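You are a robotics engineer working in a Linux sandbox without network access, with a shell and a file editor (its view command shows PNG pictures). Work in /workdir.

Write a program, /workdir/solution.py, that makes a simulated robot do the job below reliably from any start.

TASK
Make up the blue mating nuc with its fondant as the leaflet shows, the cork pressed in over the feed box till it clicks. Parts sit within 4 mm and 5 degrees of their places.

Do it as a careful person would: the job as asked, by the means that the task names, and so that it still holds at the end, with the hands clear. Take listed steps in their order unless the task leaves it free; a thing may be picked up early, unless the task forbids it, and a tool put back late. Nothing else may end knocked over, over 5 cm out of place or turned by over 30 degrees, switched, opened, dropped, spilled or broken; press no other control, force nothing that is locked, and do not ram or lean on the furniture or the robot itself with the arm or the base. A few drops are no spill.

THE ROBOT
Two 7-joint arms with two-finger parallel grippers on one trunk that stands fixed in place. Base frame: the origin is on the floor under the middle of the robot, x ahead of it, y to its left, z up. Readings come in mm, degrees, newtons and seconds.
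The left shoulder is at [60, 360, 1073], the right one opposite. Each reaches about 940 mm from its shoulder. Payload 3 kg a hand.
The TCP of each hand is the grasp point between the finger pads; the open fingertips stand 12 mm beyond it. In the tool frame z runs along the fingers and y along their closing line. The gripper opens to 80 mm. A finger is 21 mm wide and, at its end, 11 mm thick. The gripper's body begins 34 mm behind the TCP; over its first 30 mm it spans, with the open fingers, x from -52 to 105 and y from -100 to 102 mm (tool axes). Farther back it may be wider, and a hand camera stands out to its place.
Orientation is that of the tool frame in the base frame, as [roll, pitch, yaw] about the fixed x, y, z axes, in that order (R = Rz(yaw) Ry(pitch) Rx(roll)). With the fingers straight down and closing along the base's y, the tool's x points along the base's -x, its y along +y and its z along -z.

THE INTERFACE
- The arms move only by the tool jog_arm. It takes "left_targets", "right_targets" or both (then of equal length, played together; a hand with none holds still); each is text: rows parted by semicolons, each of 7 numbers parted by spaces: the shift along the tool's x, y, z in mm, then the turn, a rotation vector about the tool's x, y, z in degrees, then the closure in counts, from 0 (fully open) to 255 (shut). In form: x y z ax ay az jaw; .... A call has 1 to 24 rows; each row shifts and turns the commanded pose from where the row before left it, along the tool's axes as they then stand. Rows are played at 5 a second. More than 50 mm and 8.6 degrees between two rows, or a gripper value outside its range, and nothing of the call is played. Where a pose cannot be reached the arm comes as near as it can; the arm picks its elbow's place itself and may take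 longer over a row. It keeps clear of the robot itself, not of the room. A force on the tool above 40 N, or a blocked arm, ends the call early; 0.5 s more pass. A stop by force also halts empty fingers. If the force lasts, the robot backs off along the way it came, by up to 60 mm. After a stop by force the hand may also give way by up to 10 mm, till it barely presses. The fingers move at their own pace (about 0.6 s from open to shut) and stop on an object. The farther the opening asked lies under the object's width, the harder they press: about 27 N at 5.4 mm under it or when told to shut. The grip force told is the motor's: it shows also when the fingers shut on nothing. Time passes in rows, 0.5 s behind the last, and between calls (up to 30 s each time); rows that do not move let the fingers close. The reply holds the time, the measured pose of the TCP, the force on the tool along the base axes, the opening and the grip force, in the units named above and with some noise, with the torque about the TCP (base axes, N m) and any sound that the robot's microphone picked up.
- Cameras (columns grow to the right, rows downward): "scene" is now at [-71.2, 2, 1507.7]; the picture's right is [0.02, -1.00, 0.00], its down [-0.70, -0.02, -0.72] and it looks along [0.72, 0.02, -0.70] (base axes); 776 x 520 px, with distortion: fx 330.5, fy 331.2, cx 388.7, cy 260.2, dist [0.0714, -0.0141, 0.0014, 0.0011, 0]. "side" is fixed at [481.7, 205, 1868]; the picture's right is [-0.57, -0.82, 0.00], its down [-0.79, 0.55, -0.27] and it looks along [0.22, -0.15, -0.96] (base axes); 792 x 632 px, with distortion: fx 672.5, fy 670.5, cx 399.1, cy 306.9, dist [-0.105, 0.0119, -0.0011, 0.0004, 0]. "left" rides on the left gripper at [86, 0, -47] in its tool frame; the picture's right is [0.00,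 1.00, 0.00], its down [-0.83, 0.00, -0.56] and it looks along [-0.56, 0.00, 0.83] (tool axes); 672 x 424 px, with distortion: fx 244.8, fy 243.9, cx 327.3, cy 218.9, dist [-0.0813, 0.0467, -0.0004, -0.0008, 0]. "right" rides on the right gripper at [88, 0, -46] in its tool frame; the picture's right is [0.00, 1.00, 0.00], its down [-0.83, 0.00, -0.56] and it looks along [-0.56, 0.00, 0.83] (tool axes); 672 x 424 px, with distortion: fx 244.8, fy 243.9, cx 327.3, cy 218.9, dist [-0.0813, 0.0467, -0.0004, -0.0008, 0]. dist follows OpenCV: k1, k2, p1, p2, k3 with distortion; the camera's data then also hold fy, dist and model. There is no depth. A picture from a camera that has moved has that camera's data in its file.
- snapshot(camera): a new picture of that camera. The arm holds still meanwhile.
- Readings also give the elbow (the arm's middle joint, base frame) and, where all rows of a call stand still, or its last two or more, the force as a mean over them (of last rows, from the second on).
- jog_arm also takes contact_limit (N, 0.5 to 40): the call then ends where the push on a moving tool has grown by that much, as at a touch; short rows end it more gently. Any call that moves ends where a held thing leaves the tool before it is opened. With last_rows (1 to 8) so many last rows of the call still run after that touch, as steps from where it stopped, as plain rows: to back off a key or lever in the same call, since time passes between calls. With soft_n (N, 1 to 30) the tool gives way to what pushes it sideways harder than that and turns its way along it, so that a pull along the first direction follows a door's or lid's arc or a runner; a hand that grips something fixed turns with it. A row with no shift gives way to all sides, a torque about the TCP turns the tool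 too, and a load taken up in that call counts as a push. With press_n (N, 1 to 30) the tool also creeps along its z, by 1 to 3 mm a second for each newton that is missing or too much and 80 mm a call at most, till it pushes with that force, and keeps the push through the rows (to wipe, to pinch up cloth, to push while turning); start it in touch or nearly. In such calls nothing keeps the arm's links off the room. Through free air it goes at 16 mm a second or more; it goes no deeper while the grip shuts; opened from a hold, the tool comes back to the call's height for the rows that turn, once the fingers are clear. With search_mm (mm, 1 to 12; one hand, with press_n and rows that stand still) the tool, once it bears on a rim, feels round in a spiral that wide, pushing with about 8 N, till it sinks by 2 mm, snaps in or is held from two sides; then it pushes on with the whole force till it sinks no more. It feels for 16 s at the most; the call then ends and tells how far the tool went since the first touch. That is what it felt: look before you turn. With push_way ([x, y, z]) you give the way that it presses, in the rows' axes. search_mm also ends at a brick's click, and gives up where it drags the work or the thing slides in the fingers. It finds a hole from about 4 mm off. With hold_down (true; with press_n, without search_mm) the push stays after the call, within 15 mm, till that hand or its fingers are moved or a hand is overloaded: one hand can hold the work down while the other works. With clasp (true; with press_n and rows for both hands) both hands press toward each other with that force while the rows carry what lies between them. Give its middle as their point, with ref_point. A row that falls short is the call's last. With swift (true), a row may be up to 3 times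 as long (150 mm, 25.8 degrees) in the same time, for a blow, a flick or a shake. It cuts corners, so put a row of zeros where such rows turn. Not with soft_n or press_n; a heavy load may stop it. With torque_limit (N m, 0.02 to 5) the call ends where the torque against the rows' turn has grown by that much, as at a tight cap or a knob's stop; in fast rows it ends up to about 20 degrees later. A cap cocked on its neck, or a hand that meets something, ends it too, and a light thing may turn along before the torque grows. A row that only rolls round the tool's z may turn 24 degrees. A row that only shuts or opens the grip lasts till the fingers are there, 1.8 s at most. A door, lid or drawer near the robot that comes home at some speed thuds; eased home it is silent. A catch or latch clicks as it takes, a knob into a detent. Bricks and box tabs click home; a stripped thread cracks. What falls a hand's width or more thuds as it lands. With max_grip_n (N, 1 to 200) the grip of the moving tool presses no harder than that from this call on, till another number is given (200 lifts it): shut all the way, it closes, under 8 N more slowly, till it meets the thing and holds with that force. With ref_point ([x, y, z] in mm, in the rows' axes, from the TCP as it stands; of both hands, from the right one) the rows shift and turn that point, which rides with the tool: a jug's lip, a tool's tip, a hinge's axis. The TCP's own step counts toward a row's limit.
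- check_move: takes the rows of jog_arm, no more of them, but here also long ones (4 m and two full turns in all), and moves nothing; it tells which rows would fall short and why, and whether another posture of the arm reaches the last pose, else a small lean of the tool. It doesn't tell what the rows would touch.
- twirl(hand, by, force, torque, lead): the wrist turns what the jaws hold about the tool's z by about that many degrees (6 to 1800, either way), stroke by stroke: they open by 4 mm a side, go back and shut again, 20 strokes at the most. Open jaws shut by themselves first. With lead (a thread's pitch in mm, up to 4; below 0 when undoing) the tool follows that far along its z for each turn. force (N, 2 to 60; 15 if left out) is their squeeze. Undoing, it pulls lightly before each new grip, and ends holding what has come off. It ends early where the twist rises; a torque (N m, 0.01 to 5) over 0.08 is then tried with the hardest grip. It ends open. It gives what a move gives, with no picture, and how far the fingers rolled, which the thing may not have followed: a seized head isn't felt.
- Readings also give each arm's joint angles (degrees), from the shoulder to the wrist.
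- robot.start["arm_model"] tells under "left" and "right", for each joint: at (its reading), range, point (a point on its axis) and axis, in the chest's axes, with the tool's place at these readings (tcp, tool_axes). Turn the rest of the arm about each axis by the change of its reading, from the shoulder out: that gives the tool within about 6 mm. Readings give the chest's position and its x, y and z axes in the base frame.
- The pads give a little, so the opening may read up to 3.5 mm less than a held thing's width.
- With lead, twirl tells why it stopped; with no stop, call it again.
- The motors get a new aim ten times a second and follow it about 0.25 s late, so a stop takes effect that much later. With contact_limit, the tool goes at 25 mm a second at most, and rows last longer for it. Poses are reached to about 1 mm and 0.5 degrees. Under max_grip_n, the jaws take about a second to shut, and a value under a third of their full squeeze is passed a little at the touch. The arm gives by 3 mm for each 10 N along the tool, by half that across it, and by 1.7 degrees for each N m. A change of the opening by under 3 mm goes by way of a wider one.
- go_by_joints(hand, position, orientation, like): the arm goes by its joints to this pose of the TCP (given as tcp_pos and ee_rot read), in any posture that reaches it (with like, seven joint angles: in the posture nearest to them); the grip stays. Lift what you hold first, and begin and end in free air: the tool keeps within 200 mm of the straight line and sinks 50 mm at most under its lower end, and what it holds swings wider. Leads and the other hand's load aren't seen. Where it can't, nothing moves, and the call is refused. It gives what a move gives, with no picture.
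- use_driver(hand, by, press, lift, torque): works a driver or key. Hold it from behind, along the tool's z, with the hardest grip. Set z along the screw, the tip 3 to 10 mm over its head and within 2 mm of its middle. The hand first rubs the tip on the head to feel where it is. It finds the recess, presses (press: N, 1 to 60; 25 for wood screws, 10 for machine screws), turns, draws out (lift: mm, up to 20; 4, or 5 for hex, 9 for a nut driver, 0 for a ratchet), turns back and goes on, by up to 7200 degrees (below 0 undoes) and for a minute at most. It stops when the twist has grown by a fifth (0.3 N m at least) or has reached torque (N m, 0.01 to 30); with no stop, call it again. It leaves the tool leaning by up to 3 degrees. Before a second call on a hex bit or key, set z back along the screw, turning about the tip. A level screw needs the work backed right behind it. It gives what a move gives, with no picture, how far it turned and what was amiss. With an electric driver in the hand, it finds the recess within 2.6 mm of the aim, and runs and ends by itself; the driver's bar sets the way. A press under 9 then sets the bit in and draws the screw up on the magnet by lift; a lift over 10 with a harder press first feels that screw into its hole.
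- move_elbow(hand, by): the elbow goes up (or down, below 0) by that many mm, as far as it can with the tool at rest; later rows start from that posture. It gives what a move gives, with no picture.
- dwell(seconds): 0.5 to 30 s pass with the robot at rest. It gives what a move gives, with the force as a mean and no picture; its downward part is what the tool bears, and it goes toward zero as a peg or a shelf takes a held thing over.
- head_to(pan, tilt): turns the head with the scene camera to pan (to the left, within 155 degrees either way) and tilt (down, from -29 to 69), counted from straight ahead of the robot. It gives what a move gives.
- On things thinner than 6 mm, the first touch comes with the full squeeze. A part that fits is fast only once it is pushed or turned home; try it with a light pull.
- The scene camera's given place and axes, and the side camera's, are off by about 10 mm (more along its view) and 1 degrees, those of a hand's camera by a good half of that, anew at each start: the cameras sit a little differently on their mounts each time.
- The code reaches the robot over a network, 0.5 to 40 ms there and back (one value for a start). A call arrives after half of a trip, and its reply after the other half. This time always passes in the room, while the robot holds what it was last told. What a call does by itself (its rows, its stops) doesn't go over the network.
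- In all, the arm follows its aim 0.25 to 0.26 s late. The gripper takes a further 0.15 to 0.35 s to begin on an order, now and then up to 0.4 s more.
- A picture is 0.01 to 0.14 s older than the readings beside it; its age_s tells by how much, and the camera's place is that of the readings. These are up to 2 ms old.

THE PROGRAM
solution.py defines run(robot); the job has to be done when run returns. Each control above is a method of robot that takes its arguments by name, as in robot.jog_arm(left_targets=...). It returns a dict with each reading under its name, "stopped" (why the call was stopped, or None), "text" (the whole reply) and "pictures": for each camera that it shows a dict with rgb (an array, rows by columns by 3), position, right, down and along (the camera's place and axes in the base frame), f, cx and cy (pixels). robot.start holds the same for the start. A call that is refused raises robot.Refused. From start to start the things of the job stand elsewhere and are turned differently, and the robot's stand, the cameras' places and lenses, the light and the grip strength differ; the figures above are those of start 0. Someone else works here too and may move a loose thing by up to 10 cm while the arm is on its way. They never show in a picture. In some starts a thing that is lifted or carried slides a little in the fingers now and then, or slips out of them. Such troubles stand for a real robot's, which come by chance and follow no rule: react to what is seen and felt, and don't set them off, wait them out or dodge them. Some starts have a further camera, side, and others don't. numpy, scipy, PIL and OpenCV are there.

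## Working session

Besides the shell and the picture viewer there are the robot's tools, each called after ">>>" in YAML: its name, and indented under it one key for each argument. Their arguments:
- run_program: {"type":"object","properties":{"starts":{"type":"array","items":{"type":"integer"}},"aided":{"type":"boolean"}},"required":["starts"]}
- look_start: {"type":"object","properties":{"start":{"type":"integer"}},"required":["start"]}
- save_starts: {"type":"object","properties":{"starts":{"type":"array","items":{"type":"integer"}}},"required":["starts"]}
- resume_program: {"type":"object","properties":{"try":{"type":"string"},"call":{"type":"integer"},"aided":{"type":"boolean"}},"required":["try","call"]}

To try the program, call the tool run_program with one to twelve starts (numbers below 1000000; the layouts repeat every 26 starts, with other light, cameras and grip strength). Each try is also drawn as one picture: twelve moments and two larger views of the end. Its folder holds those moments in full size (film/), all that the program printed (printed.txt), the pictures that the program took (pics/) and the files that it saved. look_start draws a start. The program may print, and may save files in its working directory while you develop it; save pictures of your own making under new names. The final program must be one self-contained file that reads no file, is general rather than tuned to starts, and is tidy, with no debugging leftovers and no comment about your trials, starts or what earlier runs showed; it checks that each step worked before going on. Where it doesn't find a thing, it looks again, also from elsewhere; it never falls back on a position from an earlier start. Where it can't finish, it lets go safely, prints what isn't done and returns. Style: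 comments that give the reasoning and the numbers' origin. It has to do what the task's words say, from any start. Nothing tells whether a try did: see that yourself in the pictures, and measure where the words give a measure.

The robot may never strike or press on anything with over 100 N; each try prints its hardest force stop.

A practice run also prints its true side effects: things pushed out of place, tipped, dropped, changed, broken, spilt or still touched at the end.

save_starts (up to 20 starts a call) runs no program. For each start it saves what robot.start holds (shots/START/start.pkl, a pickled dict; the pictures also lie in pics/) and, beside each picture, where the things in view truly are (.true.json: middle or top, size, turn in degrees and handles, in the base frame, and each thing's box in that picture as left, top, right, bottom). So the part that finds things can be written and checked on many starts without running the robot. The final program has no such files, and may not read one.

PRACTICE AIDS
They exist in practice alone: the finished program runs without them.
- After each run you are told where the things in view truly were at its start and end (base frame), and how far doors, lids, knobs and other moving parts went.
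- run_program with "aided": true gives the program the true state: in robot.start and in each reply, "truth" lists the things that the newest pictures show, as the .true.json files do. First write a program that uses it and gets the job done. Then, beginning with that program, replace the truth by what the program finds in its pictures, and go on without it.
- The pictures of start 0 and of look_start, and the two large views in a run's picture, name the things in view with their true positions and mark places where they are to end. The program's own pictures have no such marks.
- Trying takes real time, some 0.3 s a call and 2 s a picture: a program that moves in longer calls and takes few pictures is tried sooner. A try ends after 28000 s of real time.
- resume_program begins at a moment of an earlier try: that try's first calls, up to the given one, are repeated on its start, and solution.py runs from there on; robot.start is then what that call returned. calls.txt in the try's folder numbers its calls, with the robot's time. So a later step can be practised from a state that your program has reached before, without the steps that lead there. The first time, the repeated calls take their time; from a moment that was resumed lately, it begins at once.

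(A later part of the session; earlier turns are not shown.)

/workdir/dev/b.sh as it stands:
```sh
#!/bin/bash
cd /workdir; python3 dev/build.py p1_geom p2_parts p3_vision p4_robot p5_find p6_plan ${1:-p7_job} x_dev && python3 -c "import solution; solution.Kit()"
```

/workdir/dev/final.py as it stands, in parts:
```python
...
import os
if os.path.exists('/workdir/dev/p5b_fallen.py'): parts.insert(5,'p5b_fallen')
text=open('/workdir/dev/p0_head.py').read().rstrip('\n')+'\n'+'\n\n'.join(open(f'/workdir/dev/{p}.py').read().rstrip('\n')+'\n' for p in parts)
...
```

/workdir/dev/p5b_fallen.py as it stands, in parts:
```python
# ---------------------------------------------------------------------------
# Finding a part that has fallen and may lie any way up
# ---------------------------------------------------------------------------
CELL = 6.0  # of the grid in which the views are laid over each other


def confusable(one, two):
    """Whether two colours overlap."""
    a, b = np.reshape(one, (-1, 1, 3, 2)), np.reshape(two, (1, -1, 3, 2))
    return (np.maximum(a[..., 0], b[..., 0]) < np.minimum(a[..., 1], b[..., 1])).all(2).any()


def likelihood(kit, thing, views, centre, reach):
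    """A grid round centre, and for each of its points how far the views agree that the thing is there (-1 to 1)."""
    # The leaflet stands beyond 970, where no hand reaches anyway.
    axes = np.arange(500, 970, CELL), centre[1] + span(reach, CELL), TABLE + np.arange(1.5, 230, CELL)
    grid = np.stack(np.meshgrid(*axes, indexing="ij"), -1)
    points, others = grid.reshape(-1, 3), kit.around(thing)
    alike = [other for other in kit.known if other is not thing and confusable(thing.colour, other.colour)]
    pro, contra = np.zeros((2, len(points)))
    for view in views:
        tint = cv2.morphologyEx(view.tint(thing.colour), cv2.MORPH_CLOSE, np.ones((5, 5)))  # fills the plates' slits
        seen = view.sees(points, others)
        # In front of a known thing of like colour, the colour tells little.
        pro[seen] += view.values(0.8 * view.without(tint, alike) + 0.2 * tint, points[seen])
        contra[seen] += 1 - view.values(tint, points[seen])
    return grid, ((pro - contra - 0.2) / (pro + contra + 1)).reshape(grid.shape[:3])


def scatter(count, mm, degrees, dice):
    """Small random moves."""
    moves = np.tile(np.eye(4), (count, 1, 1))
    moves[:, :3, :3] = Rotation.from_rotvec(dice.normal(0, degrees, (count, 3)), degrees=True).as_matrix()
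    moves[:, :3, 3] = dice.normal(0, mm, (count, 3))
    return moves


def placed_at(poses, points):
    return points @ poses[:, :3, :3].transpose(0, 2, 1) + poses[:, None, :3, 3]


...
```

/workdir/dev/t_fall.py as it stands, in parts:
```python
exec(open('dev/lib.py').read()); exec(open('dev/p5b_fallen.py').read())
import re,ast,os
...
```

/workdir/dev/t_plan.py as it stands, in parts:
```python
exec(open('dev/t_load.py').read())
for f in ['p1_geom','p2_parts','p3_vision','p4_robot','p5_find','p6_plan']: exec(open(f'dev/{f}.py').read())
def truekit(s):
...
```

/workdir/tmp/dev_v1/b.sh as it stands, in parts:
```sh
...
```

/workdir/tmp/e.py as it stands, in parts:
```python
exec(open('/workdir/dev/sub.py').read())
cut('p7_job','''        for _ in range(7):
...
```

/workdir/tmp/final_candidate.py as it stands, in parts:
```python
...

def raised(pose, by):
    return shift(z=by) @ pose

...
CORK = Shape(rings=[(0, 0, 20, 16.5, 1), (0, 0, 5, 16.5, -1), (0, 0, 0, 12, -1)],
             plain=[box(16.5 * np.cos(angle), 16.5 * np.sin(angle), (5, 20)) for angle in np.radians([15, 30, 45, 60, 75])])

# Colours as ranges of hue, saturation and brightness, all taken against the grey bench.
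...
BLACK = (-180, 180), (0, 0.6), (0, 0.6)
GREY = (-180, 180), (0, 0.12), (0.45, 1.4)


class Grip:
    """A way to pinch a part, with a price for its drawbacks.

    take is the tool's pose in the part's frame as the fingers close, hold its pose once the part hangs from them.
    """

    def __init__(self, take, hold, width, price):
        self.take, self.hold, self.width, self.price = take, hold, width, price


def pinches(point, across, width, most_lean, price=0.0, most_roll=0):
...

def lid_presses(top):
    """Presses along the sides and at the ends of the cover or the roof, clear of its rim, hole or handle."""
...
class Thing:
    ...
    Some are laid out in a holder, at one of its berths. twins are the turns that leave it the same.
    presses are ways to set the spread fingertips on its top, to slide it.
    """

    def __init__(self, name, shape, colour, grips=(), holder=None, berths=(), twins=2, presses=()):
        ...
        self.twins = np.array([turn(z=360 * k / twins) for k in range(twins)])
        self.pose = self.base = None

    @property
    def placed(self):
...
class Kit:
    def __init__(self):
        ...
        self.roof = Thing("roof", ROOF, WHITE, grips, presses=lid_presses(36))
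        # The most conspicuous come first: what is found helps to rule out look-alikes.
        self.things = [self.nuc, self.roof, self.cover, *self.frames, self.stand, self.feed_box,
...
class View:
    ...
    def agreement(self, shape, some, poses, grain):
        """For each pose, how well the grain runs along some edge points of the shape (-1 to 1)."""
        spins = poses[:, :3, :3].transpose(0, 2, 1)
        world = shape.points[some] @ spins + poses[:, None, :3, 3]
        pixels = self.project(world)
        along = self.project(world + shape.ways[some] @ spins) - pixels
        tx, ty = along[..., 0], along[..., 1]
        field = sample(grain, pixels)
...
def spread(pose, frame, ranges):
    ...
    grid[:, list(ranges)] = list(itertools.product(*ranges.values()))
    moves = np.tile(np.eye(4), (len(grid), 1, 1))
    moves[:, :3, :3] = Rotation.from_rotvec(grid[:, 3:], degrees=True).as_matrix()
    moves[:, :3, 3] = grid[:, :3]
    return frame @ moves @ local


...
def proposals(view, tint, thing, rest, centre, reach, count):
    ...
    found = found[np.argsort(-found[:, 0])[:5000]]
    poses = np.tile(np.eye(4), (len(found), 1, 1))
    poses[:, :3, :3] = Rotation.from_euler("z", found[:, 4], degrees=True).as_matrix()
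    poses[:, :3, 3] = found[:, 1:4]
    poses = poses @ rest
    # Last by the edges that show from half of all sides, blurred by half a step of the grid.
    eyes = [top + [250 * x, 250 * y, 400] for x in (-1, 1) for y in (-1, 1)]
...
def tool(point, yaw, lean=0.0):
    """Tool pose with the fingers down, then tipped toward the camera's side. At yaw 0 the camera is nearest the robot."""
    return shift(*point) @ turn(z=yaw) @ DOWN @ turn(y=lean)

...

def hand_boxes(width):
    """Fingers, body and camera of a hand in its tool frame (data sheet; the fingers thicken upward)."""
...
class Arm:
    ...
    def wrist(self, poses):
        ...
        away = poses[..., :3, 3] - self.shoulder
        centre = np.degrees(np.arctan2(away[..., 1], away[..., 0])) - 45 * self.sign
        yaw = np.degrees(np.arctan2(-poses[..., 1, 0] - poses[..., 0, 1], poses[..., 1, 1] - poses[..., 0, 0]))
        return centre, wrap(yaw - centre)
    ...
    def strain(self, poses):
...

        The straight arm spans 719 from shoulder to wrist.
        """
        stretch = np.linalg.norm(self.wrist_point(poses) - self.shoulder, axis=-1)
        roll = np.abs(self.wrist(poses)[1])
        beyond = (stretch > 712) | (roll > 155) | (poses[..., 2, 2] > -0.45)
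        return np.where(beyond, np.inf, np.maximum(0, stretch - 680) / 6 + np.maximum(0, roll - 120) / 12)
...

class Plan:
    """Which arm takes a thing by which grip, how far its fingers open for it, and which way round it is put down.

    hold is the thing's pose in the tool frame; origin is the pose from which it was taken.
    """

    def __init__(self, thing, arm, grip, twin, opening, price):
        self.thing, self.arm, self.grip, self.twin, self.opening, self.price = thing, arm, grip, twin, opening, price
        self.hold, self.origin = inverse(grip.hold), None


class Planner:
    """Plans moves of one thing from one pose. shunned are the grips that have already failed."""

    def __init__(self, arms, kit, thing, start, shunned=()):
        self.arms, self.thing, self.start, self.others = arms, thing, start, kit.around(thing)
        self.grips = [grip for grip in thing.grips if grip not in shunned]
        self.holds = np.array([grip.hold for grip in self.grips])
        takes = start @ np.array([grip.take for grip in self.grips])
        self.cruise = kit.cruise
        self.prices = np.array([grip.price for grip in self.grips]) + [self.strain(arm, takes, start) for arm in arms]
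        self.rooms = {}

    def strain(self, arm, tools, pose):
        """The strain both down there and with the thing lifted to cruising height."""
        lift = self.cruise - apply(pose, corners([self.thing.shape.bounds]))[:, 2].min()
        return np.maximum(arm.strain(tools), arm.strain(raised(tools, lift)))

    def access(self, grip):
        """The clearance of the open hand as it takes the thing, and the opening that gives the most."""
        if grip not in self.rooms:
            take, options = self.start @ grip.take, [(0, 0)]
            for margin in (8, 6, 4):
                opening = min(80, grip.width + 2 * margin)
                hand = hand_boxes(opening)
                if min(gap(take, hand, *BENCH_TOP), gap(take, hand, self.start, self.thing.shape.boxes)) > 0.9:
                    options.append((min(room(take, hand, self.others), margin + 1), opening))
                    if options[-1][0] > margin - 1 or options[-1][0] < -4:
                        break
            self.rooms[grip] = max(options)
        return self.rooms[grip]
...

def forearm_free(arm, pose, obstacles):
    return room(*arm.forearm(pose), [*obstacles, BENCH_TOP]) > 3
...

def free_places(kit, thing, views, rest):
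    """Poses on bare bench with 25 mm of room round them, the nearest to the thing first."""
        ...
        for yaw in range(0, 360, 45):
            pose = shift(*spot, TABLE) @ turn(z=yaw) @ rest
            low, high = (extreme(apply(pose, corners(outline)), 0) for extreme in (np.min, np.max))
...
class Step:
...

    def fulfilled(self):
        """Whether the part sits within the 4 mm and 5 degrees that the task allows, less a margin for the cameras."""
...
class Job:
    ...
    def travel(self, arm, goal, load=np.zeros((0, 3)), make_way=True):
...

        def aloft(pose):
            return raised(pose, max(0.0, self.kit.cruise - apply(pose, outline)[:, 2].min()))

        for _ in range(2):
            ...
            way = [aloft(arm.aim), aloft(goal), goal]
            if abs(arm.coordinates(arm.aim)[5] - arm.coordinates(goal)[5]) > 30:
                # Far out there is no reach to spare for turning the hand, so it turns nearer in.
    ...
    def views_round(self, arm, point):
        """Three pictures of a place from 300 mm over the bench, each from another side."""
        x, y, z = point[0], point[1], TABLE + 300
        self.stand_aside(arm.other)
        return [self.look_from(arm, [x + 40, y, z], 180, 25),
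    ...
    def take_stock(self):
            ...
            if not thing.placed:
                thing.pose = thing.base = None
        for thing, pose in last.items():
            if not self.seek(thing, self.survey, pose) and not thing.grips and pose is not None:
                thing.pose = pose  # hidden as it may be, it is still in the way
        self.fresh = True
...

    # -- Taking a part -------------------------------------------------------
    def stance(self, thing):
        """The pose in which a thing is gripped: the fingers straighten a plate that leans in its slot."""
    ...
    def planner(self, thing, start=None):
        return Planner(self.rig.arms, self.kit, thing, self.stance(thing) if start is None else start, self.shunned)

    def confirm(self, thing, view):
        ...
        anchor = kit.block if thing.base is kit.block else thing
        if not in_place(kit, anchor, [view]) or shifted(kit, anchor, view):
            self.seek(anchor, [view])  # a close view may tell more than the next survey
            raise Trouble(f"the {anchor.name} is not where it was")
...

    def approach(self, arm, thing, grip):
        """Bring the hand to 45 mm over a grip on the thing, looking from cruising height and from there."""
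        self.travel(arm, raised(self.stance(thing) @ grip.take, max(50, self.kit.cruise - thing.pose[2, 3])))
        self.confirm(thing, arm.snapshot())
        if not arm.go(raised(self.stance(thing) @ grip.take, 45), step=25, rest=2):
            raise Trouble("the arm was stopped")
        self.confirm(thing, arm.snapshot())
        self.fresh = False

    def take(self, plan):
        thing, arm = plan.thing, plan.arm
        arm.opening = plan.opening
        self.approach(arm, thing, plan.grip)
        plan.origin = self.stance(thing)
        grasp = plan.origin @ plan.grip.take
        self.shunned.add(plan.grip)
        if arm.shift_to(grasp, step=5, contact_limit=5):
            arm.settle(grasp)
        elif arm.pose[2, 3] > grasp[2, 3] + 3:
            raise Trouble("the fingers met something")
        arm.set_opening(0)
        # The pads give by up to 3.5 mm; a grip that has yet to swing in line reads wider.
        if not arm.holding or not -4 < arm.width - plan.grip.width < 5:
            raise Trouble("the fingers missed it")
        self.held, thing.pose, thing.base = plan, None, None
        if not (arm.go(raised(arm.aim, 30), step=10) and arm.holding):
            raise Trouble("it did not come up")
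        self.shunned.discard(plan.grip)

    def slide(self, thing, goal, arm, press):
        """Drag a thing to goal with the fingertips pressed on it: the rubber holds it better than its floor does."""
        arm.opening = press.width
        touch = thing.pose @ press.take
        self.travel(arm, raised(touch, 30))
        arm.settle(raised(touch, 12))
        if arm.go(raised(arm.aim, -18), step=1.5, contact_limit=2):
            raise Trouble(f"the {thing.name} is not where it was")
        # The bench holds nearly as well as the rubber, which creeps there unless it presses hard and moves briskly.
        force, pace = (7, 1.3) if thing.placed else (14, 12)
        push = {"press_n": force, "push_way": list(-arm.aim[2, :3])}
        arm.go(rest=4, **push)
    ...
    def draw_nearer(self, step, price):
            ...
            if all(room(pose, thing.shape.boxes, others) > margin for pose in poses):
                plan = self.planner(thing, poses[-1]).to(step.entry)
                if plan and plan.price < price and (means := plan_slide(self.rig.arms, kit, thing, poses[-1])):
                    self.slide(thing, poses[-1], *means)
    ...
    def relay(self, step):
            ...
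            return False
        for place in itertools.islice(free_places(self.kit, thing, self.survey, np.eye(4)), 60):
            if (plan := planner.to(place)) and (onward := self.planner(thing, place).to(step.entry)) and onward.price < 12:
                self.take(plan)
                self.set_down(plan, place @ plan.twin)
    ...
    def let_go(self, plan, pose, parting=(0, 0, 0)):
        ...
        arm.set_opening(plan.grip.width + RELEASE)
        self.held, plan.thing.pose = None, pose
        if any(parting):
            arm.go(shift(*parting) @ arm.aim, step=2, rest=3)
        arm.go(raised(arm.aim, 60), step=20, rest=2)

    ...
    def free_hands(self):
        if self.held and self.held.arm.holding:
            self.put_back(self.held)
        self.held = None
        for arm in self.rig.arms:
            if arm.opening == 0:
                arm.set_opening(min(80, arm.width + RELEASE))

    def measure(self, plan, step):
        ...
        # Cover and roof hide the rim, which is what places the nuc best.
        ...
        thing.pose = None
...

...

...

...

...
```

```bash
cd /workdir; export OMP_NUM_THREADS=1; python3 - <<'EOF'
exec(open('/workdir/dev/sub.py').read())
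# ---- geometry
sub('p1_geom','''def raised(pose, by):''','''def apply_all(poses, points):
    return points @ poses[:, :3, :3].transpose(0, 2, 1) + poses[:, None, :3, 3]


def poses_of(rotations, places=0.0):
    poses = np.tile(np.eye(4), (len(rotations), 1, 1))
    poses[:, :3, :3], poses[:, :3, 3] = rotations.as_matrix(), places
    return poses


def raised(pose, by):''')
sub('p3_vision','''    moves = np.tile(np.eye(4), (len(grid), 1, 1))
    moves[:, :3, :3] = Rotation.from_rotvec(grid[:, 3:], degrees=True).as_matrix()
    moves[:, :3, 3] = grid[:, :3]
    return frame @ moves @ local
''','''    return frame @ poses_of(Rotation.from_rotvec(grid[:, 3:], degrees=True), grid[:, :3]) @ local
''')
sub('p3_vision','''    poses = np.tile(np.eye(4), (len(found), 1, 1))
    poses[:, :3, :3] = Rotation.from_euler("z", found[:, 4], degrees=True).as_matrix()
    poses[:, :3, 3] = found[:, 1:4]
    poses = poses @ rest
''','''    poses = poses_of(Rotation.from_euler("z", found[:, 4:], degrees=True), found[:, 1:4]) @ rest
''')
sub('p3_vision','''        spins = poses[:, :3, :3].transpose(0, 2, 1)
        world = shape.points[some] @ spins + poses[:, None, :3, 3]
        pixels = self.project(world)
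        along = self.project(world + shape.ways[some] @ spins) - pixels
''','''        pixels = self.project(apply_all(poses, shape.points[some]))
        along = self.project(apply_all(poses, shape.points[some] + shape.ways[some])) - pixels
''')
# ---- parts
sub('p2_parts','''             plain=[box(16.5 * np.cos(angle), 16.5 * np.sin(angle), (5, 20)) for angle in np.radians([15, 30, 45, 60, 75])])
''','''             plain=[box(8.5, 8.5, (0, 5)), *(box(16.5 * np.cos(a), 16.5 * np.sin(a), (5, 20)) for a in np.radians(range(15, 90, 15)))])
''')
sub('p2_parts','''GREY = (-180, 180), (0, 0.12), (0.45, 1.4)
''','''GREY = (-180, 180), (0, 0.12), (0.45, 1.4)
WAX = (33, 48), (0.6, 1), (0.3, 9)
SHADED_WHITE = (-180, 180), (0, 0.12), (1.3, 9)

# Once a part has fallen, the details count that tell which way up it is, and the colours of all its sides.
IN_DETAIL = {
    GATE: (Shape([box(1.5, 28, (0, 110))], [box(2, (y - 4.5, y + 4.5), (4.5, 13.5)) for y in (-14, 0, 14)], step=2.0), RED),
    FEED_BOX: (Shape(FEED_BOX.boxes, [box(35, (y - 12, y + 12), (84, 92)) for y in (-29.5, 0, 29.5)]), ORANGE),
    FRAME: (Shape([box(10, 63, (84, 94)), box(10, 50, (0, 84))], [box(x, 44, (6, 84)) for x in ((-11, -1), (1, 11))], step=3.0),
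            PINE + WAX),
    ROOF: (Shape(ROOF.boxes), WHITE + SHADED_WHITE),
}
''')
sub('p2_parts','''def lid_presses(top):''','''def any_pinches(shape):
    """Pinches from all sides across any two opposite faces; dear if the pads hold little, or hold it far from its middle."""
    grips = []
    for axis, onto in enumerate((turn(z=90), np.eye(4), turn(x=90))):
        across = np.eye(3)[axis]
        plane = np.array(list(itertools.product(*([0] if k == axis else cells(*shape.bounds[:, k], 1.5) for k in range(3)))))
        for low, high in sorted({tuple(slab[:, axis]) for slab in (shape.bounds, *shape.boxes)}):
            solid = [shape.contains(plane + across * level + 0.01) for level in (low - 0.3, low + 0.3, high - 0.3, high + 0.3)]
            face, width = plane[~solid[0] & solid[1] & solid[2] & ~solid[3]], high - low
            if width > 76 or len(face) < 20:
                continue
            for angle, half in itertools.product(range(0, 360, 15), (0, 180)):
                frame = shift(*across * (low + high) / 2) @ onto @ turn(y=angle) @ turn(z=half)
                x, _, z = apply(inverse(frame), face).T
                for along, depth in itertools.product(cells(x.min() - 9, x.max() + 9, max(12, np.ptp(x) / 8)), (16, 8, 3)):
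                    # A pad is 18 wide; each point of the face stands for 2.25 square mm.
                    under = z[np.abs(x - along) < 9]
                    tip = under.min(initial=999) - 0.75 + depth
                    take, area = frame @ shift(along, 0, tip - TIP), 2.25 * np.sum(under < tip)
                    if area > 48 and gap(take, hand_boxes(width + 2), np.eye(4), shape.boxes) > 0.9:
                        grips.append(Grip(take, take, width, 3 + 300 / area + norm(take[:3, 3] - shape.middle) / 20))
    return grips


def lid_presses(top):''')
sub('p2_parts','''    presses are ways to set the spread fingertips on its top, to slide it.
''','''    presses are ways to set the spread fingertips on its top, to slide it.
    astray is None unless it may have fallen; then it is the point near which it went.
''')
sub('p2_parts','''        self.pose = self.base = None

''','''        self.pose = self.base = self.astray = None

    def lose(self, near):
        """Note that it may lie any way up somewhere near that point."""
        self.pose, self.base, self.astray = None, None, np.array(near)
        self.shape, self.colour = IN_DETAIL.get(self.shape, (self.shape, self.colour))

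    @functools.cached_property
    def spare_grips(self):
        return any_pinches(self.shape)

''')
# ---- arm
sub('p4_robot','''def hand_boxes(width):''','''@functools.cache
def hand_boxes(width):''')
sub('p4_robot','''        centre = np.degrees(np.arctan2(away[..., 1], away[..., 0])) - 45 * self.sign
''','''        bearing = np.arctan2(away[..., 1], away[..., 0])
        # Tipping the hand sideways takes 1.1 times that angle out of the wrist's turn (fitted to the joint readings).
        sideways = np.arcsin(poses[..., 1, 2] * np.cos(bearing) - poses[..., 0, 2] * np.sin(bearing))
        centre = np.degrees(bearing - 1.1 * sideways) - 45 * self.sign
''')
sub('p4_robot','''        The straight arm spans 719 from shoulder to wrist.
''','''        The straight arm spans 719 from shoulder to wrist. Only high over the bench is there room to hold the hand level.
''')
sub('p4_robot','''(poses[..., 2, 2] > -0.45)''','''(poses[..., 2, 2] > np.where(poses[..., 2, 3] > TABLE + 280, 0.3, -0.45))''')
# ---- planner
cut('p6_plan','''class Plan:''','''def forearm_free''','''class Plan:
    """Which arm takes a thing by which grip, how far its fingers open for it, and which way round it is put down.

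    hold is the thing's pose in the tool frame; origin is the pose to which it is put back if need be.
    """

    def __init__(self, thing, arm, grip, twin, opening, price):
        self.thing, self.arm, self.grip, self.twin, self.opening, self.price = thing, arm, grip, twin, opening, price
        self.hold, self.origin = inverse(grip.hold), None


class Planner:
    """Plans moves of one thing from one pose, by one of the arms and grips given."""

    def __init__(self, arms, kit, thing, start, grips, obstacles=()):
        self.arms, self.thing, self.start, self.grips = arms, thing, start, grips
        self.others, self.cruise = [*kit.around(thing), *obstacles], kit.cruise
        self.holds = np.array([grip.hold for grip in grips])
        takes = start @ np.array([grip.take for grip in grips])
        self.prices = np.array([grip.price for grip in grips]) + [self.strain(arm, takes, start) for arm in arms]
        self.rooms = {}

    def strain(self, arm, tools, pose):
        """The strain both down there and with the thing lifted to cruising height."""
        lift = max(0.0, self.cruise - apply(pose, corners([self.thing.shape.bounds]))[:, 2].min())
        return np.maximum(arm.strain(tools), arm.strain(raised(tools, lift)))

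    def access(self, grip):
        """The clearance of the open hand as it takes the thing, and the opening that gives the most."""
        if grip not in self.rooms:
            take, options = self.start @ grip.take, [(0, 0)]
            for margin in (8, 6, 4):
                opening = min(80, grip.width + 2 * margin)
                hand = hand_boxes(opening)
                # To pick up what lies flat, the fingertips have to touch the bench.
                touch = 0 if self.thing.astray is None else 2.5
                if gap(take, hand, *BENCH_TOP) + touch > 0.9 and gap(take, hand, self.start, self.thing.shape.boxes) > 0.9:
                    options.append((min(room(take, hand, self.others), margin + 1), opening))
                    if options[-1][0] > margin - 1 or options[-1][0] < -4:
                        break
            self.rooms[grip] = max(options)
        return self.rooms[grip]

    def takes(self):
        """All ways to pick the thing up, about the cheapest first."""
        for a, g in ranked(self.prices):
            arm, grip = self.arms[a], self.grips[g]
            clear, opening = self.access(grip)
            if clear > 2.5 and forearm_free(arm, self.start @ grip.take, self.others):
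                yield Plan(self.thing, arm, grip, np.eye(4), opening, self.prices[a, g] + (9 - clear) / 2)

    def to(self, seat, limit=np.inf):
        """The cheapest plan that takes the thing to that seat, or None if there is none under the limit.

        The price adds up strain on the arm, tight clearance, and the fall left when the fingers cannot follow it down.
        """
        puts = seat @ self.thing.twins[:, None] @ self.holds
        prices = self.prices[:, None] + [self.strain(arm, puts, seat) for arm in self.arms]
        best = None
        for a, t, g in ranked(prices):
            if prices[a, t, g] >= limit:
                break
            arm, grip = self.arms[a], self.grips[g]
            clear, opening = self.access(grip)
            price = prices[a, t, g] + (9 - clear) / 2
            if clear > 2.5 and price < limit:
                fall = headroom(puts[t, g], hand_boxes(grip.width + RELEASE), self.others)
                ends = self.start @ grip.take, raised(puts[t, g], fall)
                if price + fall / 4 < limit and all(forearm_free(arm, end, self.others) for end in ends):
                    limit = price + fall / 4
                    best = Plan(self.thing, arm, grip, self.thing.twins[t], opening, limit)
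        return best


def ranked(prices):
    """The indices of the finite prices, from the lowest up."""
    return zip(*np.unravel_index(np.argsort(prices, axis=None)[:np.isfinite(prices).sum()], prices.shape))


def meetings(kit, giver):
    """Poses in which to hold a thing out to the other hand, the most comfortable first.

    The giver's fingers and the thing's own downward way, along which the taker comes, meet from left and right.
    """
    hold, down = giver.grip.hold, -UP
    apart = hold[:3, 2] - down
    between = (hold[:3, 3] + giver.thing.shape.middle + UP * giver.thing.shape.size[2] / 2) / 2
    # High enough for the thing, or a level wrist, to clear everything.
    height = kit.cruise + max(150, np.linalg.norm(corners([giver.thing.shape.bounds]) - between, axis=1).max())
    level = poses_of(Rotation.concatenate([Rotation.align_vectors([[0, -giver.arm.sign, 0]], [apart])[0]]))[0]
    poses = np.array([shift(600, 0, height) @ turn(y=angle) @ level @ shift(*-between) for angle in range(0, 360, 20)])
    # Hands that point down and a little forward leave the wrists the most play.
    prices = giver.arm.strain(poses @ hold) - 3 * poses[:, :3, :3] @ (hold[:3, 2] + down) @ [0.4, 0, -0.9]
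    return [poses[k] for k, in ranked(prices)]


def plan_taking_over(kit, giver, pose, seat):
    """How the other hand takes a thing that the giver holds out at that pose, and puts it on the seat."""
    thing = giver.thing
    hand = pose @ giver.grip.hold, hand_boxes(giver.grip.width + RELEASE)
    grips = [grip for grip in thing.grips if gap(pose @ grip.take, hand_boxes(min(80, grip.width + 12)), *hand) > 5]
    return Planner([giver.arm.other], kit, thing, pose, grips, [hand]).to(seat) if grips else None


def plan_handover(kit, planner, seat):
    """The giver's plan and the pose in which it holds the thing out, or None: the best of the first few that work."""
    def options():
        for giver in itertools.islice(planner.takes(), 400):
            for pose in meetings(kit, giver)[:3]:
                if taker := plan_taking_over(kit, giver, pose, seat):
                    yield giver.price + taker.price, giver, pose
                    break

    return min(itertools.islice(options(), 8), key=lambda option: option[0], default=None)


''')
open('/workdir/dev/p5b_fallen.py','w').write('''# ---------------------------------------------------------------------------
# Finding a part that has fallen and may lie any way up
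# ---------------------------------------------------------------------------
CELL = 6.0  # of the grid in which the views are laid over each other
SQUARE = poses_of(Rotation.create_group("O"))  # the 24 ways to turn a cube


def confusable(one, two):
    """Whether two colours overlap."""
    a, b = np.reshape(one, (-1, 1, 3, 2)), np.reshape(two, (1, -1, 3, 2))
    return (np.maximum(a[..., 0], b[..., 0]) < np.minimum(a[..., 1], b[..., 1])).all(2).any()


def likelihood(kit, thing, views):
    """A grid round where the thing went astray, and how far the views agree that it fills each point (-1 to 1)."""
    # Parts bounce up to about 250 mm. The leaflet stands beyond 970, where no hand reaches anyway.
    axes = np.arange(500, 970, CELL), thing.astray[1] + span(330, CELL), TABLE + np.arange(1.5, 230, CELL)
    grid = np.stack(np.meshgrid(*axes, indexing="ij"), -1)
    points, others = grid.reshape(-1, 3), kit.around(thing)
    alike = [other for other in kit.known if other is not thing and confusable(thing.colour, other.colour)]
    pro, contra = np.zeros((2, len(points)))
    for view in views:
        tint = cv2.morphologyEx(view.tint(thing.colour), cv2.MORPH_CLOSE, np.ones((5, 5)))  # fills the plates' slits
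        seen = view.sees(points, others)
        # In front of a known thing of like colour, the colour tells little.
        pro[seen] += view.values(0.8 * view.without(tint, alike) + 0.2 * tint, points[seen])
        contra[seen] += 1 - view.values(tint, points[seen])
    return grid, ((pro - contra - 0.2) / (pro + contra + 1)).reshape(grid.shape[:3])


def flatness(poses):
    """1 for a thing that lies level on one of its sides, fading out by 15 degrees."""
    return np.abs(poses[..., 2, :3]).max(-1) ** 60


def climb(shape, poses, score, steps, dice):
    """Shake each pose by ever smaller steps (mm), keeping what scores better. The best come first."""
    middle, worth = shift(*shape.middle), score(poses)
    for step in steps:
        turns, shifts = dice.normal(0, step, (2, len(poses), 3))
        tried = poses @ middle @ poses_of(Rotation.from_rotvec(turns * 2.5 / norm(shape.size)), shifts) @ inverse(middle)
        new = score(tried)
        poses, worth = np.where((new > worth)[:, None, None], tried, poses), np.maximum(new, worth)
    return poses[np.argsort(-worth)]


def distinct(shape, poses, apart, count):
    """The first poses that do not fill the same space as an earlier one, to within that distance."""
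    chosen, places = [], apply_all(poses, corners([shape.bounds]))
    while len(poses) and len(chosen) < count:
        chosen.append(poses[0])
        far = np.linalg.norm(places[:, :, None] - places[0], axis=3).min(2).max(1) > apart
        poses, places = poses[far], places[far]
    return np.array(chosen)


def rough_poses(kit, thing, views):
    """Draw random poses to the thing's colour and then to its edges, and give the best."""
    shape, dice = thing.shape, np.random.default_rng(len(views))
    grid, values = likelihood(kit, thing, views)
    if not len(likely := grid[values > 0.1]):
        return
    values = np.pad(values, 1, constant_values=-1)
    shell = shape.middle + np.array([way for way in itertools.product((-1, 0, 1), repeat=3) if any(way)]) * (shape.size / 2 + 10)

    def lookup(places):
        cell = np.clip(((places - grid[0, 0, 0]) / CELL + 1.5).astype(int), 0, np.array(values.shape) - 1)
        return values[cell[..., 0], cell[..., 1], cell[..., 2]]

    def colour(poses):
        """The colour has to fill the thing and end round it; and what has fallen lies low, and mostly flat."""
        inside, outside = apply_all(poses, shape.core[:60]), apply_all(poses, shell)
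        rest = flatness(poses) / 10 - (inside[..., 2].mean(1) - TABLE) / 500
        return lookup(inside).mean(1) - np.maximum(lookup(outside), 0).mean(1) + rest

    def edges(blur):
        few = np.linspace(0, len(shape.points) - 1, 70).astype(int)
        grains = [(view, view.grain(blur) + directions(view.tint(thing.colour), blur) / 2) for view in views]
        return lambda poses: colour(poses) / 2 + np.mean([view.agreement(shape, few, poses, grain) for view, grain in grains], 0)

    flat = poses_of(Rotation.from_euler("z", dice.uniform(0, 7, (6000, 1)))) @ dice.choice(SQUARE, 6000)
    poses = np.concatenate([flat, poses_of(Rotation.from_quat(dice.normal(size=(6000, 4))))])
    poses[:, :3, 3] = dice.choice(likely, 12000) - np.einsum("nij,nj->ni", poses[:, :3, :3], dice.choice(shape.core, 12000))
    poses = climb(shape, poses, colour, [12] * 4, dice)[:2000]
    poses = distinct(shape, climb(shape, poses, colour, np.linspace(10, 2, 50), dice), 12, 200)
    poses = distinct(shape, climb(shape, poses, edges(4.0), np.linspace(5, 1, 40), dice), 8, 5)
    # A thing fills about the same space turned over or end for end, so each is tried those ways too.
    flips = SQUARE[np.abs(np.abs(SQUARE[:, :3, :3]) @ shape.size - shape.size).max(1) < 35]
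    flips, fine = shift(*shape.middle) @ flips @ shift(*-shape.middle), edges(1.5)
    for pose in poses:
        yield from climb(shape, pose @ flips, fine, np.linspace(3, 0.5, 60), dice)[:4]


def find_fallen(kit, thing, views):
    """The pose of a thing that is astray, and its credit."""
    shape, others, fits = thing.shape, kit.around(thing), [(0.0, None, 0.0)]
    for pose in rough_poses(kit, thing, views):
        pose = refine(views, shape, pose, pose @ shift(*shape.middle), [4] * 6, others, (4, 3, 2, 1.5, 1.5))
        core = apply(pose, shape.core)
        buried = sum(other.shape.contains(apply(inverse(other.pose), core)) for other in kit.known if other is not thing)
        if np.mean(buried + (core[:, 2] < TABLE - 3)) < 0.15:
            worth = credit(views, thing, pose, others)
            # Where the views leave a doubt, lying level is likelier than not, and right way up than upside down.
            rank = worth + support(views, shape, pose, others) + flatness(pose) / 8 + pose[2, 2] / 50
            log("    fit", apply(pose, shape.middle), pose[2, :3] * 100, round(worth, 2), round(rank, 2))  # dev
            # Of the turns that leave it the same, the one whose sides stand upright suits the fingers.
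            fits.append((rank, min(pose @ thing.twins, key=lambda twin: abs(twin[2, 1])), worth))
    return max(fits, key=lambda fit: fit[0])[1:]
''')
sub('p5b_fallen','''            log("    fit", apply(pose, shape.middle), pose[2, :3] * 100, round(worth, 2), round(rank, 2))  # dev
''','')
# ---- job
sub('p7_job','''        def aloft(pose):
            return raised(pose, max(0.0, self.kit.cruise - apply(pose, outline)[:, 2].min()))
''','''        # A load that is turned over on the way may hang lower there than at either end.
        hang = min((load @ pose[2, :3]).min(initial=0) for pose in arm.path([goal], 45))

        def aloft(pose):
            return raised(pose, max(0.0, self.kit.cruise - pose[2, 3] - min(hang, (HAND @ pose[2, :3]).min())))
''')
sub('p7_job','''            if abs(arm.coordinates(arm.aim)[5] - arm.coordinates(goal)[5]) > 30:''','''            if norm((arm.coordinates(arm.aim) - arm.coordinates(goal))[3:]) > 30:''')
sub('p7_job','''        """Three pictures of a place from 300 mm over the bench, each from another side."""
        x, y, z = point[0], point[1], TABLE + 300
''','''        """Three pictures of a place from 300 mm over the bench, or 180 over a high place, each from another side."""
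        x, y, z = point[0], point[1], max(TABLE + 300, point[2] + 180)
''')
sub('p7_job','''        for thing, pose in last.items():
            if not self.seek(thing, self.survey, pose) and not thing.grips and pose is not None:
''','''        for thing, pose in last.items():
            if thing.astray is None and not self.seek(thing, self.survey, pose) and not thing.grips and pose is not None:
''')
sub('p7_job','''    # -- Taking a part -------------------------------------------------------
''','''    def track_down(self, step):
        """Find a part that is astray: look from all round at the likeliest place, till close views bear it out."""
        kit, thing, views, looked = self.kit, step.thing, list(self.survey), []
        for _ in range(4):
            thing.pose, worth = find_fallen(kit, thing, views)
            log("  fallen", thing.pose is not None and (apply(thing.pose, thing.shape.middle), thing.pose[2, :3] * 100), round(worth, 2))  # dev
            if looked:
                # A part that fell into its seat shows too little there for that search.
                pose, seated = pose_near_seat(kit, thing, step.entry, step.play, views[2:])
                if seated > max(worth, 0.4) and np.any(tints(views, thing, pose, kit.around(thing)) > 0.5):
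                    thing.pose, worth = pose, seated
            place = thing.astray
            if worth > 0.4:
                outline = apply(thing.pose, corners([thing.shape.bounds]))
                place = np.r_[outline.mean(0)[:2], outline[:, 2].max()]
                if worth > SEEN - 0.05 and any(norm((place - spot)[:2]) < 90 for spot in looked):
                    show("fallen", views, kit, thing)  # dev
                    if step.within_sliding():
                        thing.base, thing.astray = step.host, None
                    return
            looked.append(place)
            views += self.views_round(self.rig.arms[int(place[1] < 0)], place)
        thing.pose = None
        raise Trouble(f"the {thing.name} is not to be seen")

    # -- Taking a part -------------------------------------------------------
''')
sub('p7_job','''    def fulfilled(self):''','''    def within_sliding(self):
        """Whether the part lies level on its seat, or so near it that the fingertips can slide it there."""
        off = six_of(inverse(self.goal) @ self.thing.pose)
        return abs(off[2]) < 3.5 and norm(off[3:5]) < 4 and abs(off[5]) < 20 and norm(off[:2]) < (55 if self.thing.presses else 4)

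    def fulfilled(self):''')
sub('p7_job','''        return Planner(self.rig.arms, self.kit, thing, self.stance(thing) if start is None else start, self.shunned)
''','''        """A planner for the thing as it lies, or as it would stand upright at start."""
        grips = thing.grips + (thing.spare_grips if start is None and thing.astray is not None else [])
        start = self.stance(thing) if start is None else start
        return Planner(self.rig.arms, self.kit, thing, start, [grip for grip in grips if grip not in self.shunned])
''')
sub('p7_job','''        if not in_place(kit, anchor, [view]) or shifted(kit, anchor, view):
''','''        if thing.astray is not None:
            if gone(kit, thing, view):  # one view would not place it better than those from all round
                raise Trouble(f"the {thing.name} is not where it was")
        elif not in_place(kit, anchor, [view]) or shifted(kit, anchor, view):
''')
cut('p7_job','''    def approach(self, arm, thing, grip):''','''    def slide(self''','''    def approach(self, arm, thing, grip):
        """Bring the hand to 45 mm over a grip on the thing, looking from cruising height and from there."""
        def standoff():
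            across = (self.stance(thing) @ grip.hold)[:3, 1]
            way = UP - across * across[2]  # along the faces that it pinches, which slant on a thing that leans
            return shift(*45 * way / norm(way)) @ self.stance(thing) @ grip.take

        self.travel(arm, raised(standoff(), max(5, self.kit.cruise - thing.pose[2, 3] - 45)))
        self.confirm(thing, arm.snapshot())
        if not arm.go(standoff(), step=25, rest=2):
            raise Trouble("the arm was stopped")
        self.confirm(thing, arm.snapshot())
        self.fresh = False

    def grasp(self, plan, pose):
        """Feel in from close by and shut the fingers on a thing that has that pose."""
        arm, goal = plan.arm, pose @ plan.grip.take
        if arm.shift_to(goal, step=5, contact_limit=5):
            arm.settle(goal)
        elif (goal - arm.pose)[:3, 3] @ goal[:3, 2] > 3:
            raise Trouble("the fingers met something")
        arm.set_opening(0)
        log(" grip", arm.width, plan.grip.width, arm.reading("grasp_force"), arm.reading("ft_force"))  # dev
        # The pads give by up to 3.5 mm; a grip that has yet to swing in line reads wider.
        if not arm.holding or not -4 < arm.width - plan.grip.width < 5:
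            raise Trouble("the fingers missed it")

    def take(self, plan):
        thing, arm = plan.thing, plan.arm
        log(" plan", arm.side, arm.coordinates(self.stance(thing) @ plan.grip.take), "open", plan.opening, "price", round(plan.price, 1))  # dev
        arm.opening = plan.opening
        self.approach(arm, thing, plan.grip)
        plan.origin = self.stance(thing)
        self.shunned.add(plan.grip)
        self.grasp(plan, plan.origin)
        self.held, thing.pose, thing.base = plan, None, None
        if not (arm.go(raised(arm.aim, 30), step=10) and arm.holding):
            raise Trouble("it did not come up")
        self.shunned.discard(plan.grip)

    def hand_over(self, giver, pose, step):
        """Pick a part up as it lies and hold it out to the other hand, which takes it by its top. Gives that hand's plan."""
        kit, thing, arm = self.kit, giver.thing, giver.arm.other
        places = list(itertools.islice(free_places(kit, thing, self.survey), 40)) or [upright(thing.pose)]
        self.take(giver)
        self.stand_aside(arm)
        self.carry(giver, pose)
        for measured in (False, True):
            if not (taker := plan_taking_over(kit, giver, pose, step.entry)):
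                raise Trouble(f"the other hand does not get at the {thing.name}")
            arm.opening = taker.opening
            log(" taker", arm.side, arm.coordinates(pose @ taker.grip.take), "price", round(taker.price, 1))  # dev
            self.travel(arm, pose @ taker.grip.take @ shift(z=-150), make_way=False)
            if not giver.arm.holding:
                raise Trouble("the part slipped out")
            if not measured:
                views = [giver.arm.snapshot(), arm.snapshot()]
                pose = pose_in_hand(kit, thing, giver.arm.pose, giver.grip, views)
                giver.grip = Grip(giver.grip.take, inverse(pose) @ giver.arm.pose, giver.grip.width, 0)
                thing.pose = pose; show("pass", views, kit, thing); thing.pose = None  # dev
        try:
            arm.go(pose @ taker.grip.take @ shift(z=-35), step=25, rest=2)
            self.grasp(taker, pose)
            taker.origin = min(places, key=lambda place: arm.strain(place @ taker.grip.hold))
            self.held, arm = taker, giver.arm
        finally:
            # Whichever hand is not to keep it lets go and draws straight back.
            arm.set_opening(min(80, arm.width + RELEASE))
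            arm.go(arm.aim @ shift(z=-160), step=25, rest=2)
        return taker

''')
sub('p7_job','''        for place in itertools.islice(free_places(self.kit, thing, self.survey, np.eye(4)), 60):
            if (plan := planner.to(place)) and (onward := self.planner(thing, place).to(step.entry)) and onward.price < 12:
''','''        for place in itertools.islice(free_places(self.kit, thing, self.survey), 60):
            if (plan := planner.to(place, 25)) and self.planner(thing, place).to(step.entry, 12):
''')
sub('p7_job','''                plan = self.planner(thing, poses[-1]).to(step.entry)
                if plan and plan.price < price and (means''','''                if self.planner(thing, poses[-1]).to(step.entry, price) and (means''')
sub('p6_plan','''def free_places(kit, thing, views, rest):''','''def free_places(kit, thing, views):''')
sub('p6_plan',''' @ turn(z=yaw) @ rest''',''' @ turn(z=yaw)''')
sub('p7_job','''        self.held, plan.thing.pose = None, pose
''','''        self.held, plan.thing.pose = None, pose
        if pose[2, 2] > 0.995:
            plan.thing.astray = None
''')
sub('p7_job','''            self.put_back(self.held)
        self.held = None
''','''            self.put_back(self.held)
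        if self.held:
            self.held.thing.lose(self.held.arm.pose[:3, 3])
            self.held = None
''')
sub('p7_job','''4 if thing.shape in (COVER, ROOF) else 0''','''4 if thing in kit.lids else 0''')
sub('p2_parts','''        # The most conspicuous come first''','''        self.lids = self.cover, self.roof
        # The most conspicuous come first''')
cut('p7_job','''        try:
            self.carry(plan, over())''','''    def press(self''','''        self.carry(plan, over())
        self.watch(arm.other, step)
        # Should it catch although freshly measured, it is tried a little to each side.
        for offset in ((0, 0), (0, 0), (0.8, 0), (-0.8, 0), (0, 1.2), (0, -1.2), (1.6, 0), (-1.6, 0)):
            if arm.holding:
                self.measure(plan, step)
            down = arm.holding and self.lower(plan, step, offset)
            if not arm.holding:
                raise Trouble("the part slipped out")
            if down:
                self.let_go(plan, step.entry @ plan.twin, step.seat[:3, :2] @ step.parting)
                return
            arm.shift_to(over() @ inverse(plan.hold), step=15, rest=2)
        raise Trouble("it does not go in")

''')
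sub('p7_job','''            thing.pose = thing.base = None
            raise Trouble(f"the {thing.name} is not to be seen at its seat")''','''            thing.lose(pose[:3, 3])
            raise Trouble(f"the {thing.name} is not to be seen at its seat")''')
cut('p7_job','''    def bring(self, step):''','''    def steps(self)''','''    def bring(self, step):
        """Take the part to its seat; False if it was only moved to where that will be easier."""
        kit, thing = self.kit, step.thing
        self.search(thing)
        planner = self.planner(thing)
        plan = planner.to(step.entry, 60)
        if not plan and thing is kit.vent and thing.base is kit.excluder.base is kit.block:
            self.free_vent()
            plan = self.planner(thing).to(step.entry)
        price = plan.price if plan else np.inf
        on_bench = abs(thing.pose[2, 3] - TABLE) < 3 and thing.pose[2, 2] > 0.995
        if price > 13 and thing in kit.lids and on_bench and planner.prices.min() > 8:
            if self.draw_nearer(step, 9) or self.draw_nearer(step, price - 4):
                return False
        if price > 14 and thing.astray is not None and (handover := plan_handover(kit, planner, step.entry)):
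            plan = self.hand_over(*handover, step)
        elif price > 20 and self.relay(step):
            return False
        elif plan:
            self.take(plan)
        else:
            self.shunned.clear()  # they deserve another try if there is nothing else
            raise Trouble(f"no hand gets at the {thing.name}")
        self.rig.clicks = 0
        self.insert(plan, step)
        return True

    def attempt(self, step):
        thing = step.thing
        self.search(step.host)
        if thing.astray is not None:
            self.track_down(step)
        if not (thing.placed or self.bring(step)):
            self.resurvey()
            return False
        self.inspect(step)
        if thing.base is step.host and step.play > 3:
            self.align(step)
        if thing is self.kit.cork and thing.placed:
            self.press(step)
            self.inspect(step)
        return thing.base is step.host

    def accomplish(self, step):
        """Try till the part sits. After any trouble the hands are emptied and the whole bench is looked over again."""
        thing, troubled, last = step.thing, False, step.seat
        for tries in range(8):
            last = last if thing.pose is None else thing.pose
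            try:
                if troubled:
                    self.free_hands()
                    if tries >= 3 and not thing.placed and thing.astray is None:
                        thing.lose(last[:3, 3])  # it may have been knocked over, and only seem to stand
                    self.resurvey()
                    troubled = False
                if self.attempt(step):
                    return
            except Trouble as trouble:
                log("TROUBLE", thing.name, trouble, "t", self.rig.last["time"])  # dev
                troubled, reason = True, trouble
        raise reason if troubled else Trouble(f"the {thing.name} does not stay on its seat")

''')
sub('p6_plan','''    return min(itertools.islice(options(), 8), key=lambda option: option[0], default=None)''','''    return min(itertools.islice(options(), 8), key=lambda option: option[0], default=(0,))[1:]''')
sub('p6_plan','''holds the thing out, or None: the best''','''holds the thing out, if there is one: the best''')
sub('p6_plan','''    level = poses_of(Rotation.concatenate([Rotation.align_vectors([[0, -giver.arm.sign, 0]], [apart])[0]]))[0]
''','''    level = np.eye(4)
    level[:3, :3] = Rotation.align_vectors([0, -giver.arm.sign, 0], apart + 1e-6)[0].as_matrix()
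''')
EOF
sed -i 's/p5_find p6_plan/p5_find p5b_fallen p6_plan/' dev/b.sh; sed -i "s/'p5_find','p6_plan'/'p5_find','p5b_fallen','p6_plan'/" dev/lib.py; dev/b.sh; cat dev/t_plan.py | head -60; python3 -c "import scipy; print(scipy.__version__)"
```

```text
exec(open('dev/t_load.py').read())
for f in ['p1_geom','p2_parts','p3_vision','p4_robot','p5_find','p6_plan']: exec(open(f'dev/{f}.py').read())
def truekit(s):
    kit=Kit();T=truth(s);used=[]
    for th in kit.things:
        for i,t in enumerate(T):
            if (t['name']=='mating nuc' if th is kit.nuc else th.name in t['name']) and i not in used: th.pose=truepose(t);used.append(i);break
    kit.block.pose=upright(kit.excluder.pose)@shift(0,0,-6)
    if kit.stand.pose is None: kit.stand.pose=shift(*np.mean([f.pose[:3,3] for f in kit.frames],0))@turn(z=heading(kit.frames[0].pose))@shift(z=-24)
    return kit
class Rb: pass
if __name__=='__main__':
  for s in map(int,sys.argv[1:]):
    rb=Rb();rb.start=pickle.load(open(f'shots/{s}/start.pkl','rb'));g=Rig(rb);kit=truekit(s);N=kit.nuc.pose;out=[];t0=time.time()
    seq=[(kit.gate,N@shift(GATE_X,0,8)),(kit.excluder,kit.block.pose@shift(-55,0,6)),(kit.vent,N@shift(VENT_X,0,50)),(kit.excluder,N@shift(EXCLUDER_X,0,12)),(kit.feed_box,N@shift(FEED_X,0,12))]
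    seq+=[(f,N@shift(FEED_X,y,16)) for f,y in zip(kit.fondant,(0,-23.5))]+[(f,N@shift(x,0,25)) for f,x in zip(kit.frames,FRAME_XS)]
    seq+=[(kit.cover,N@shift(z=120)),(kit.cork,N@shift(70,0,120)),(kit.roof,N@shift(z=111))]
    for th,seat in seq:
        if os.environ.get('LAST') and th not in (kit.cover,kit.roof): th.pose=seat; continue
        p=Planner(g.arms,kit,th,upright(th.pose)).to(seat)
        if p:
            c=p.arm.coordinates(upright(th.pose)@p.grip.take)
            out.append('%s %s%d,%d/%.0f'%(th.name.split()[0][:4],p.arm.side[0].upper(),round(c[4]),round(c[3]),p.price)+(str(apply(p.grip.take,[0,0,TIP]).round().astype(int)) if th in (kit.cover,kit.roof) else ''))
        else: out.append(th.name.upper()+'!!!')
        th.pose=seat if th is not kit.fondant[0] else seat@shift(y=23.5)
        if os.environ.get('FIRST') and th is kit.fondant[1]: break
    print(s,'%.0fs'%(time.time()-t0),' '.join(out))
1.16.1
```

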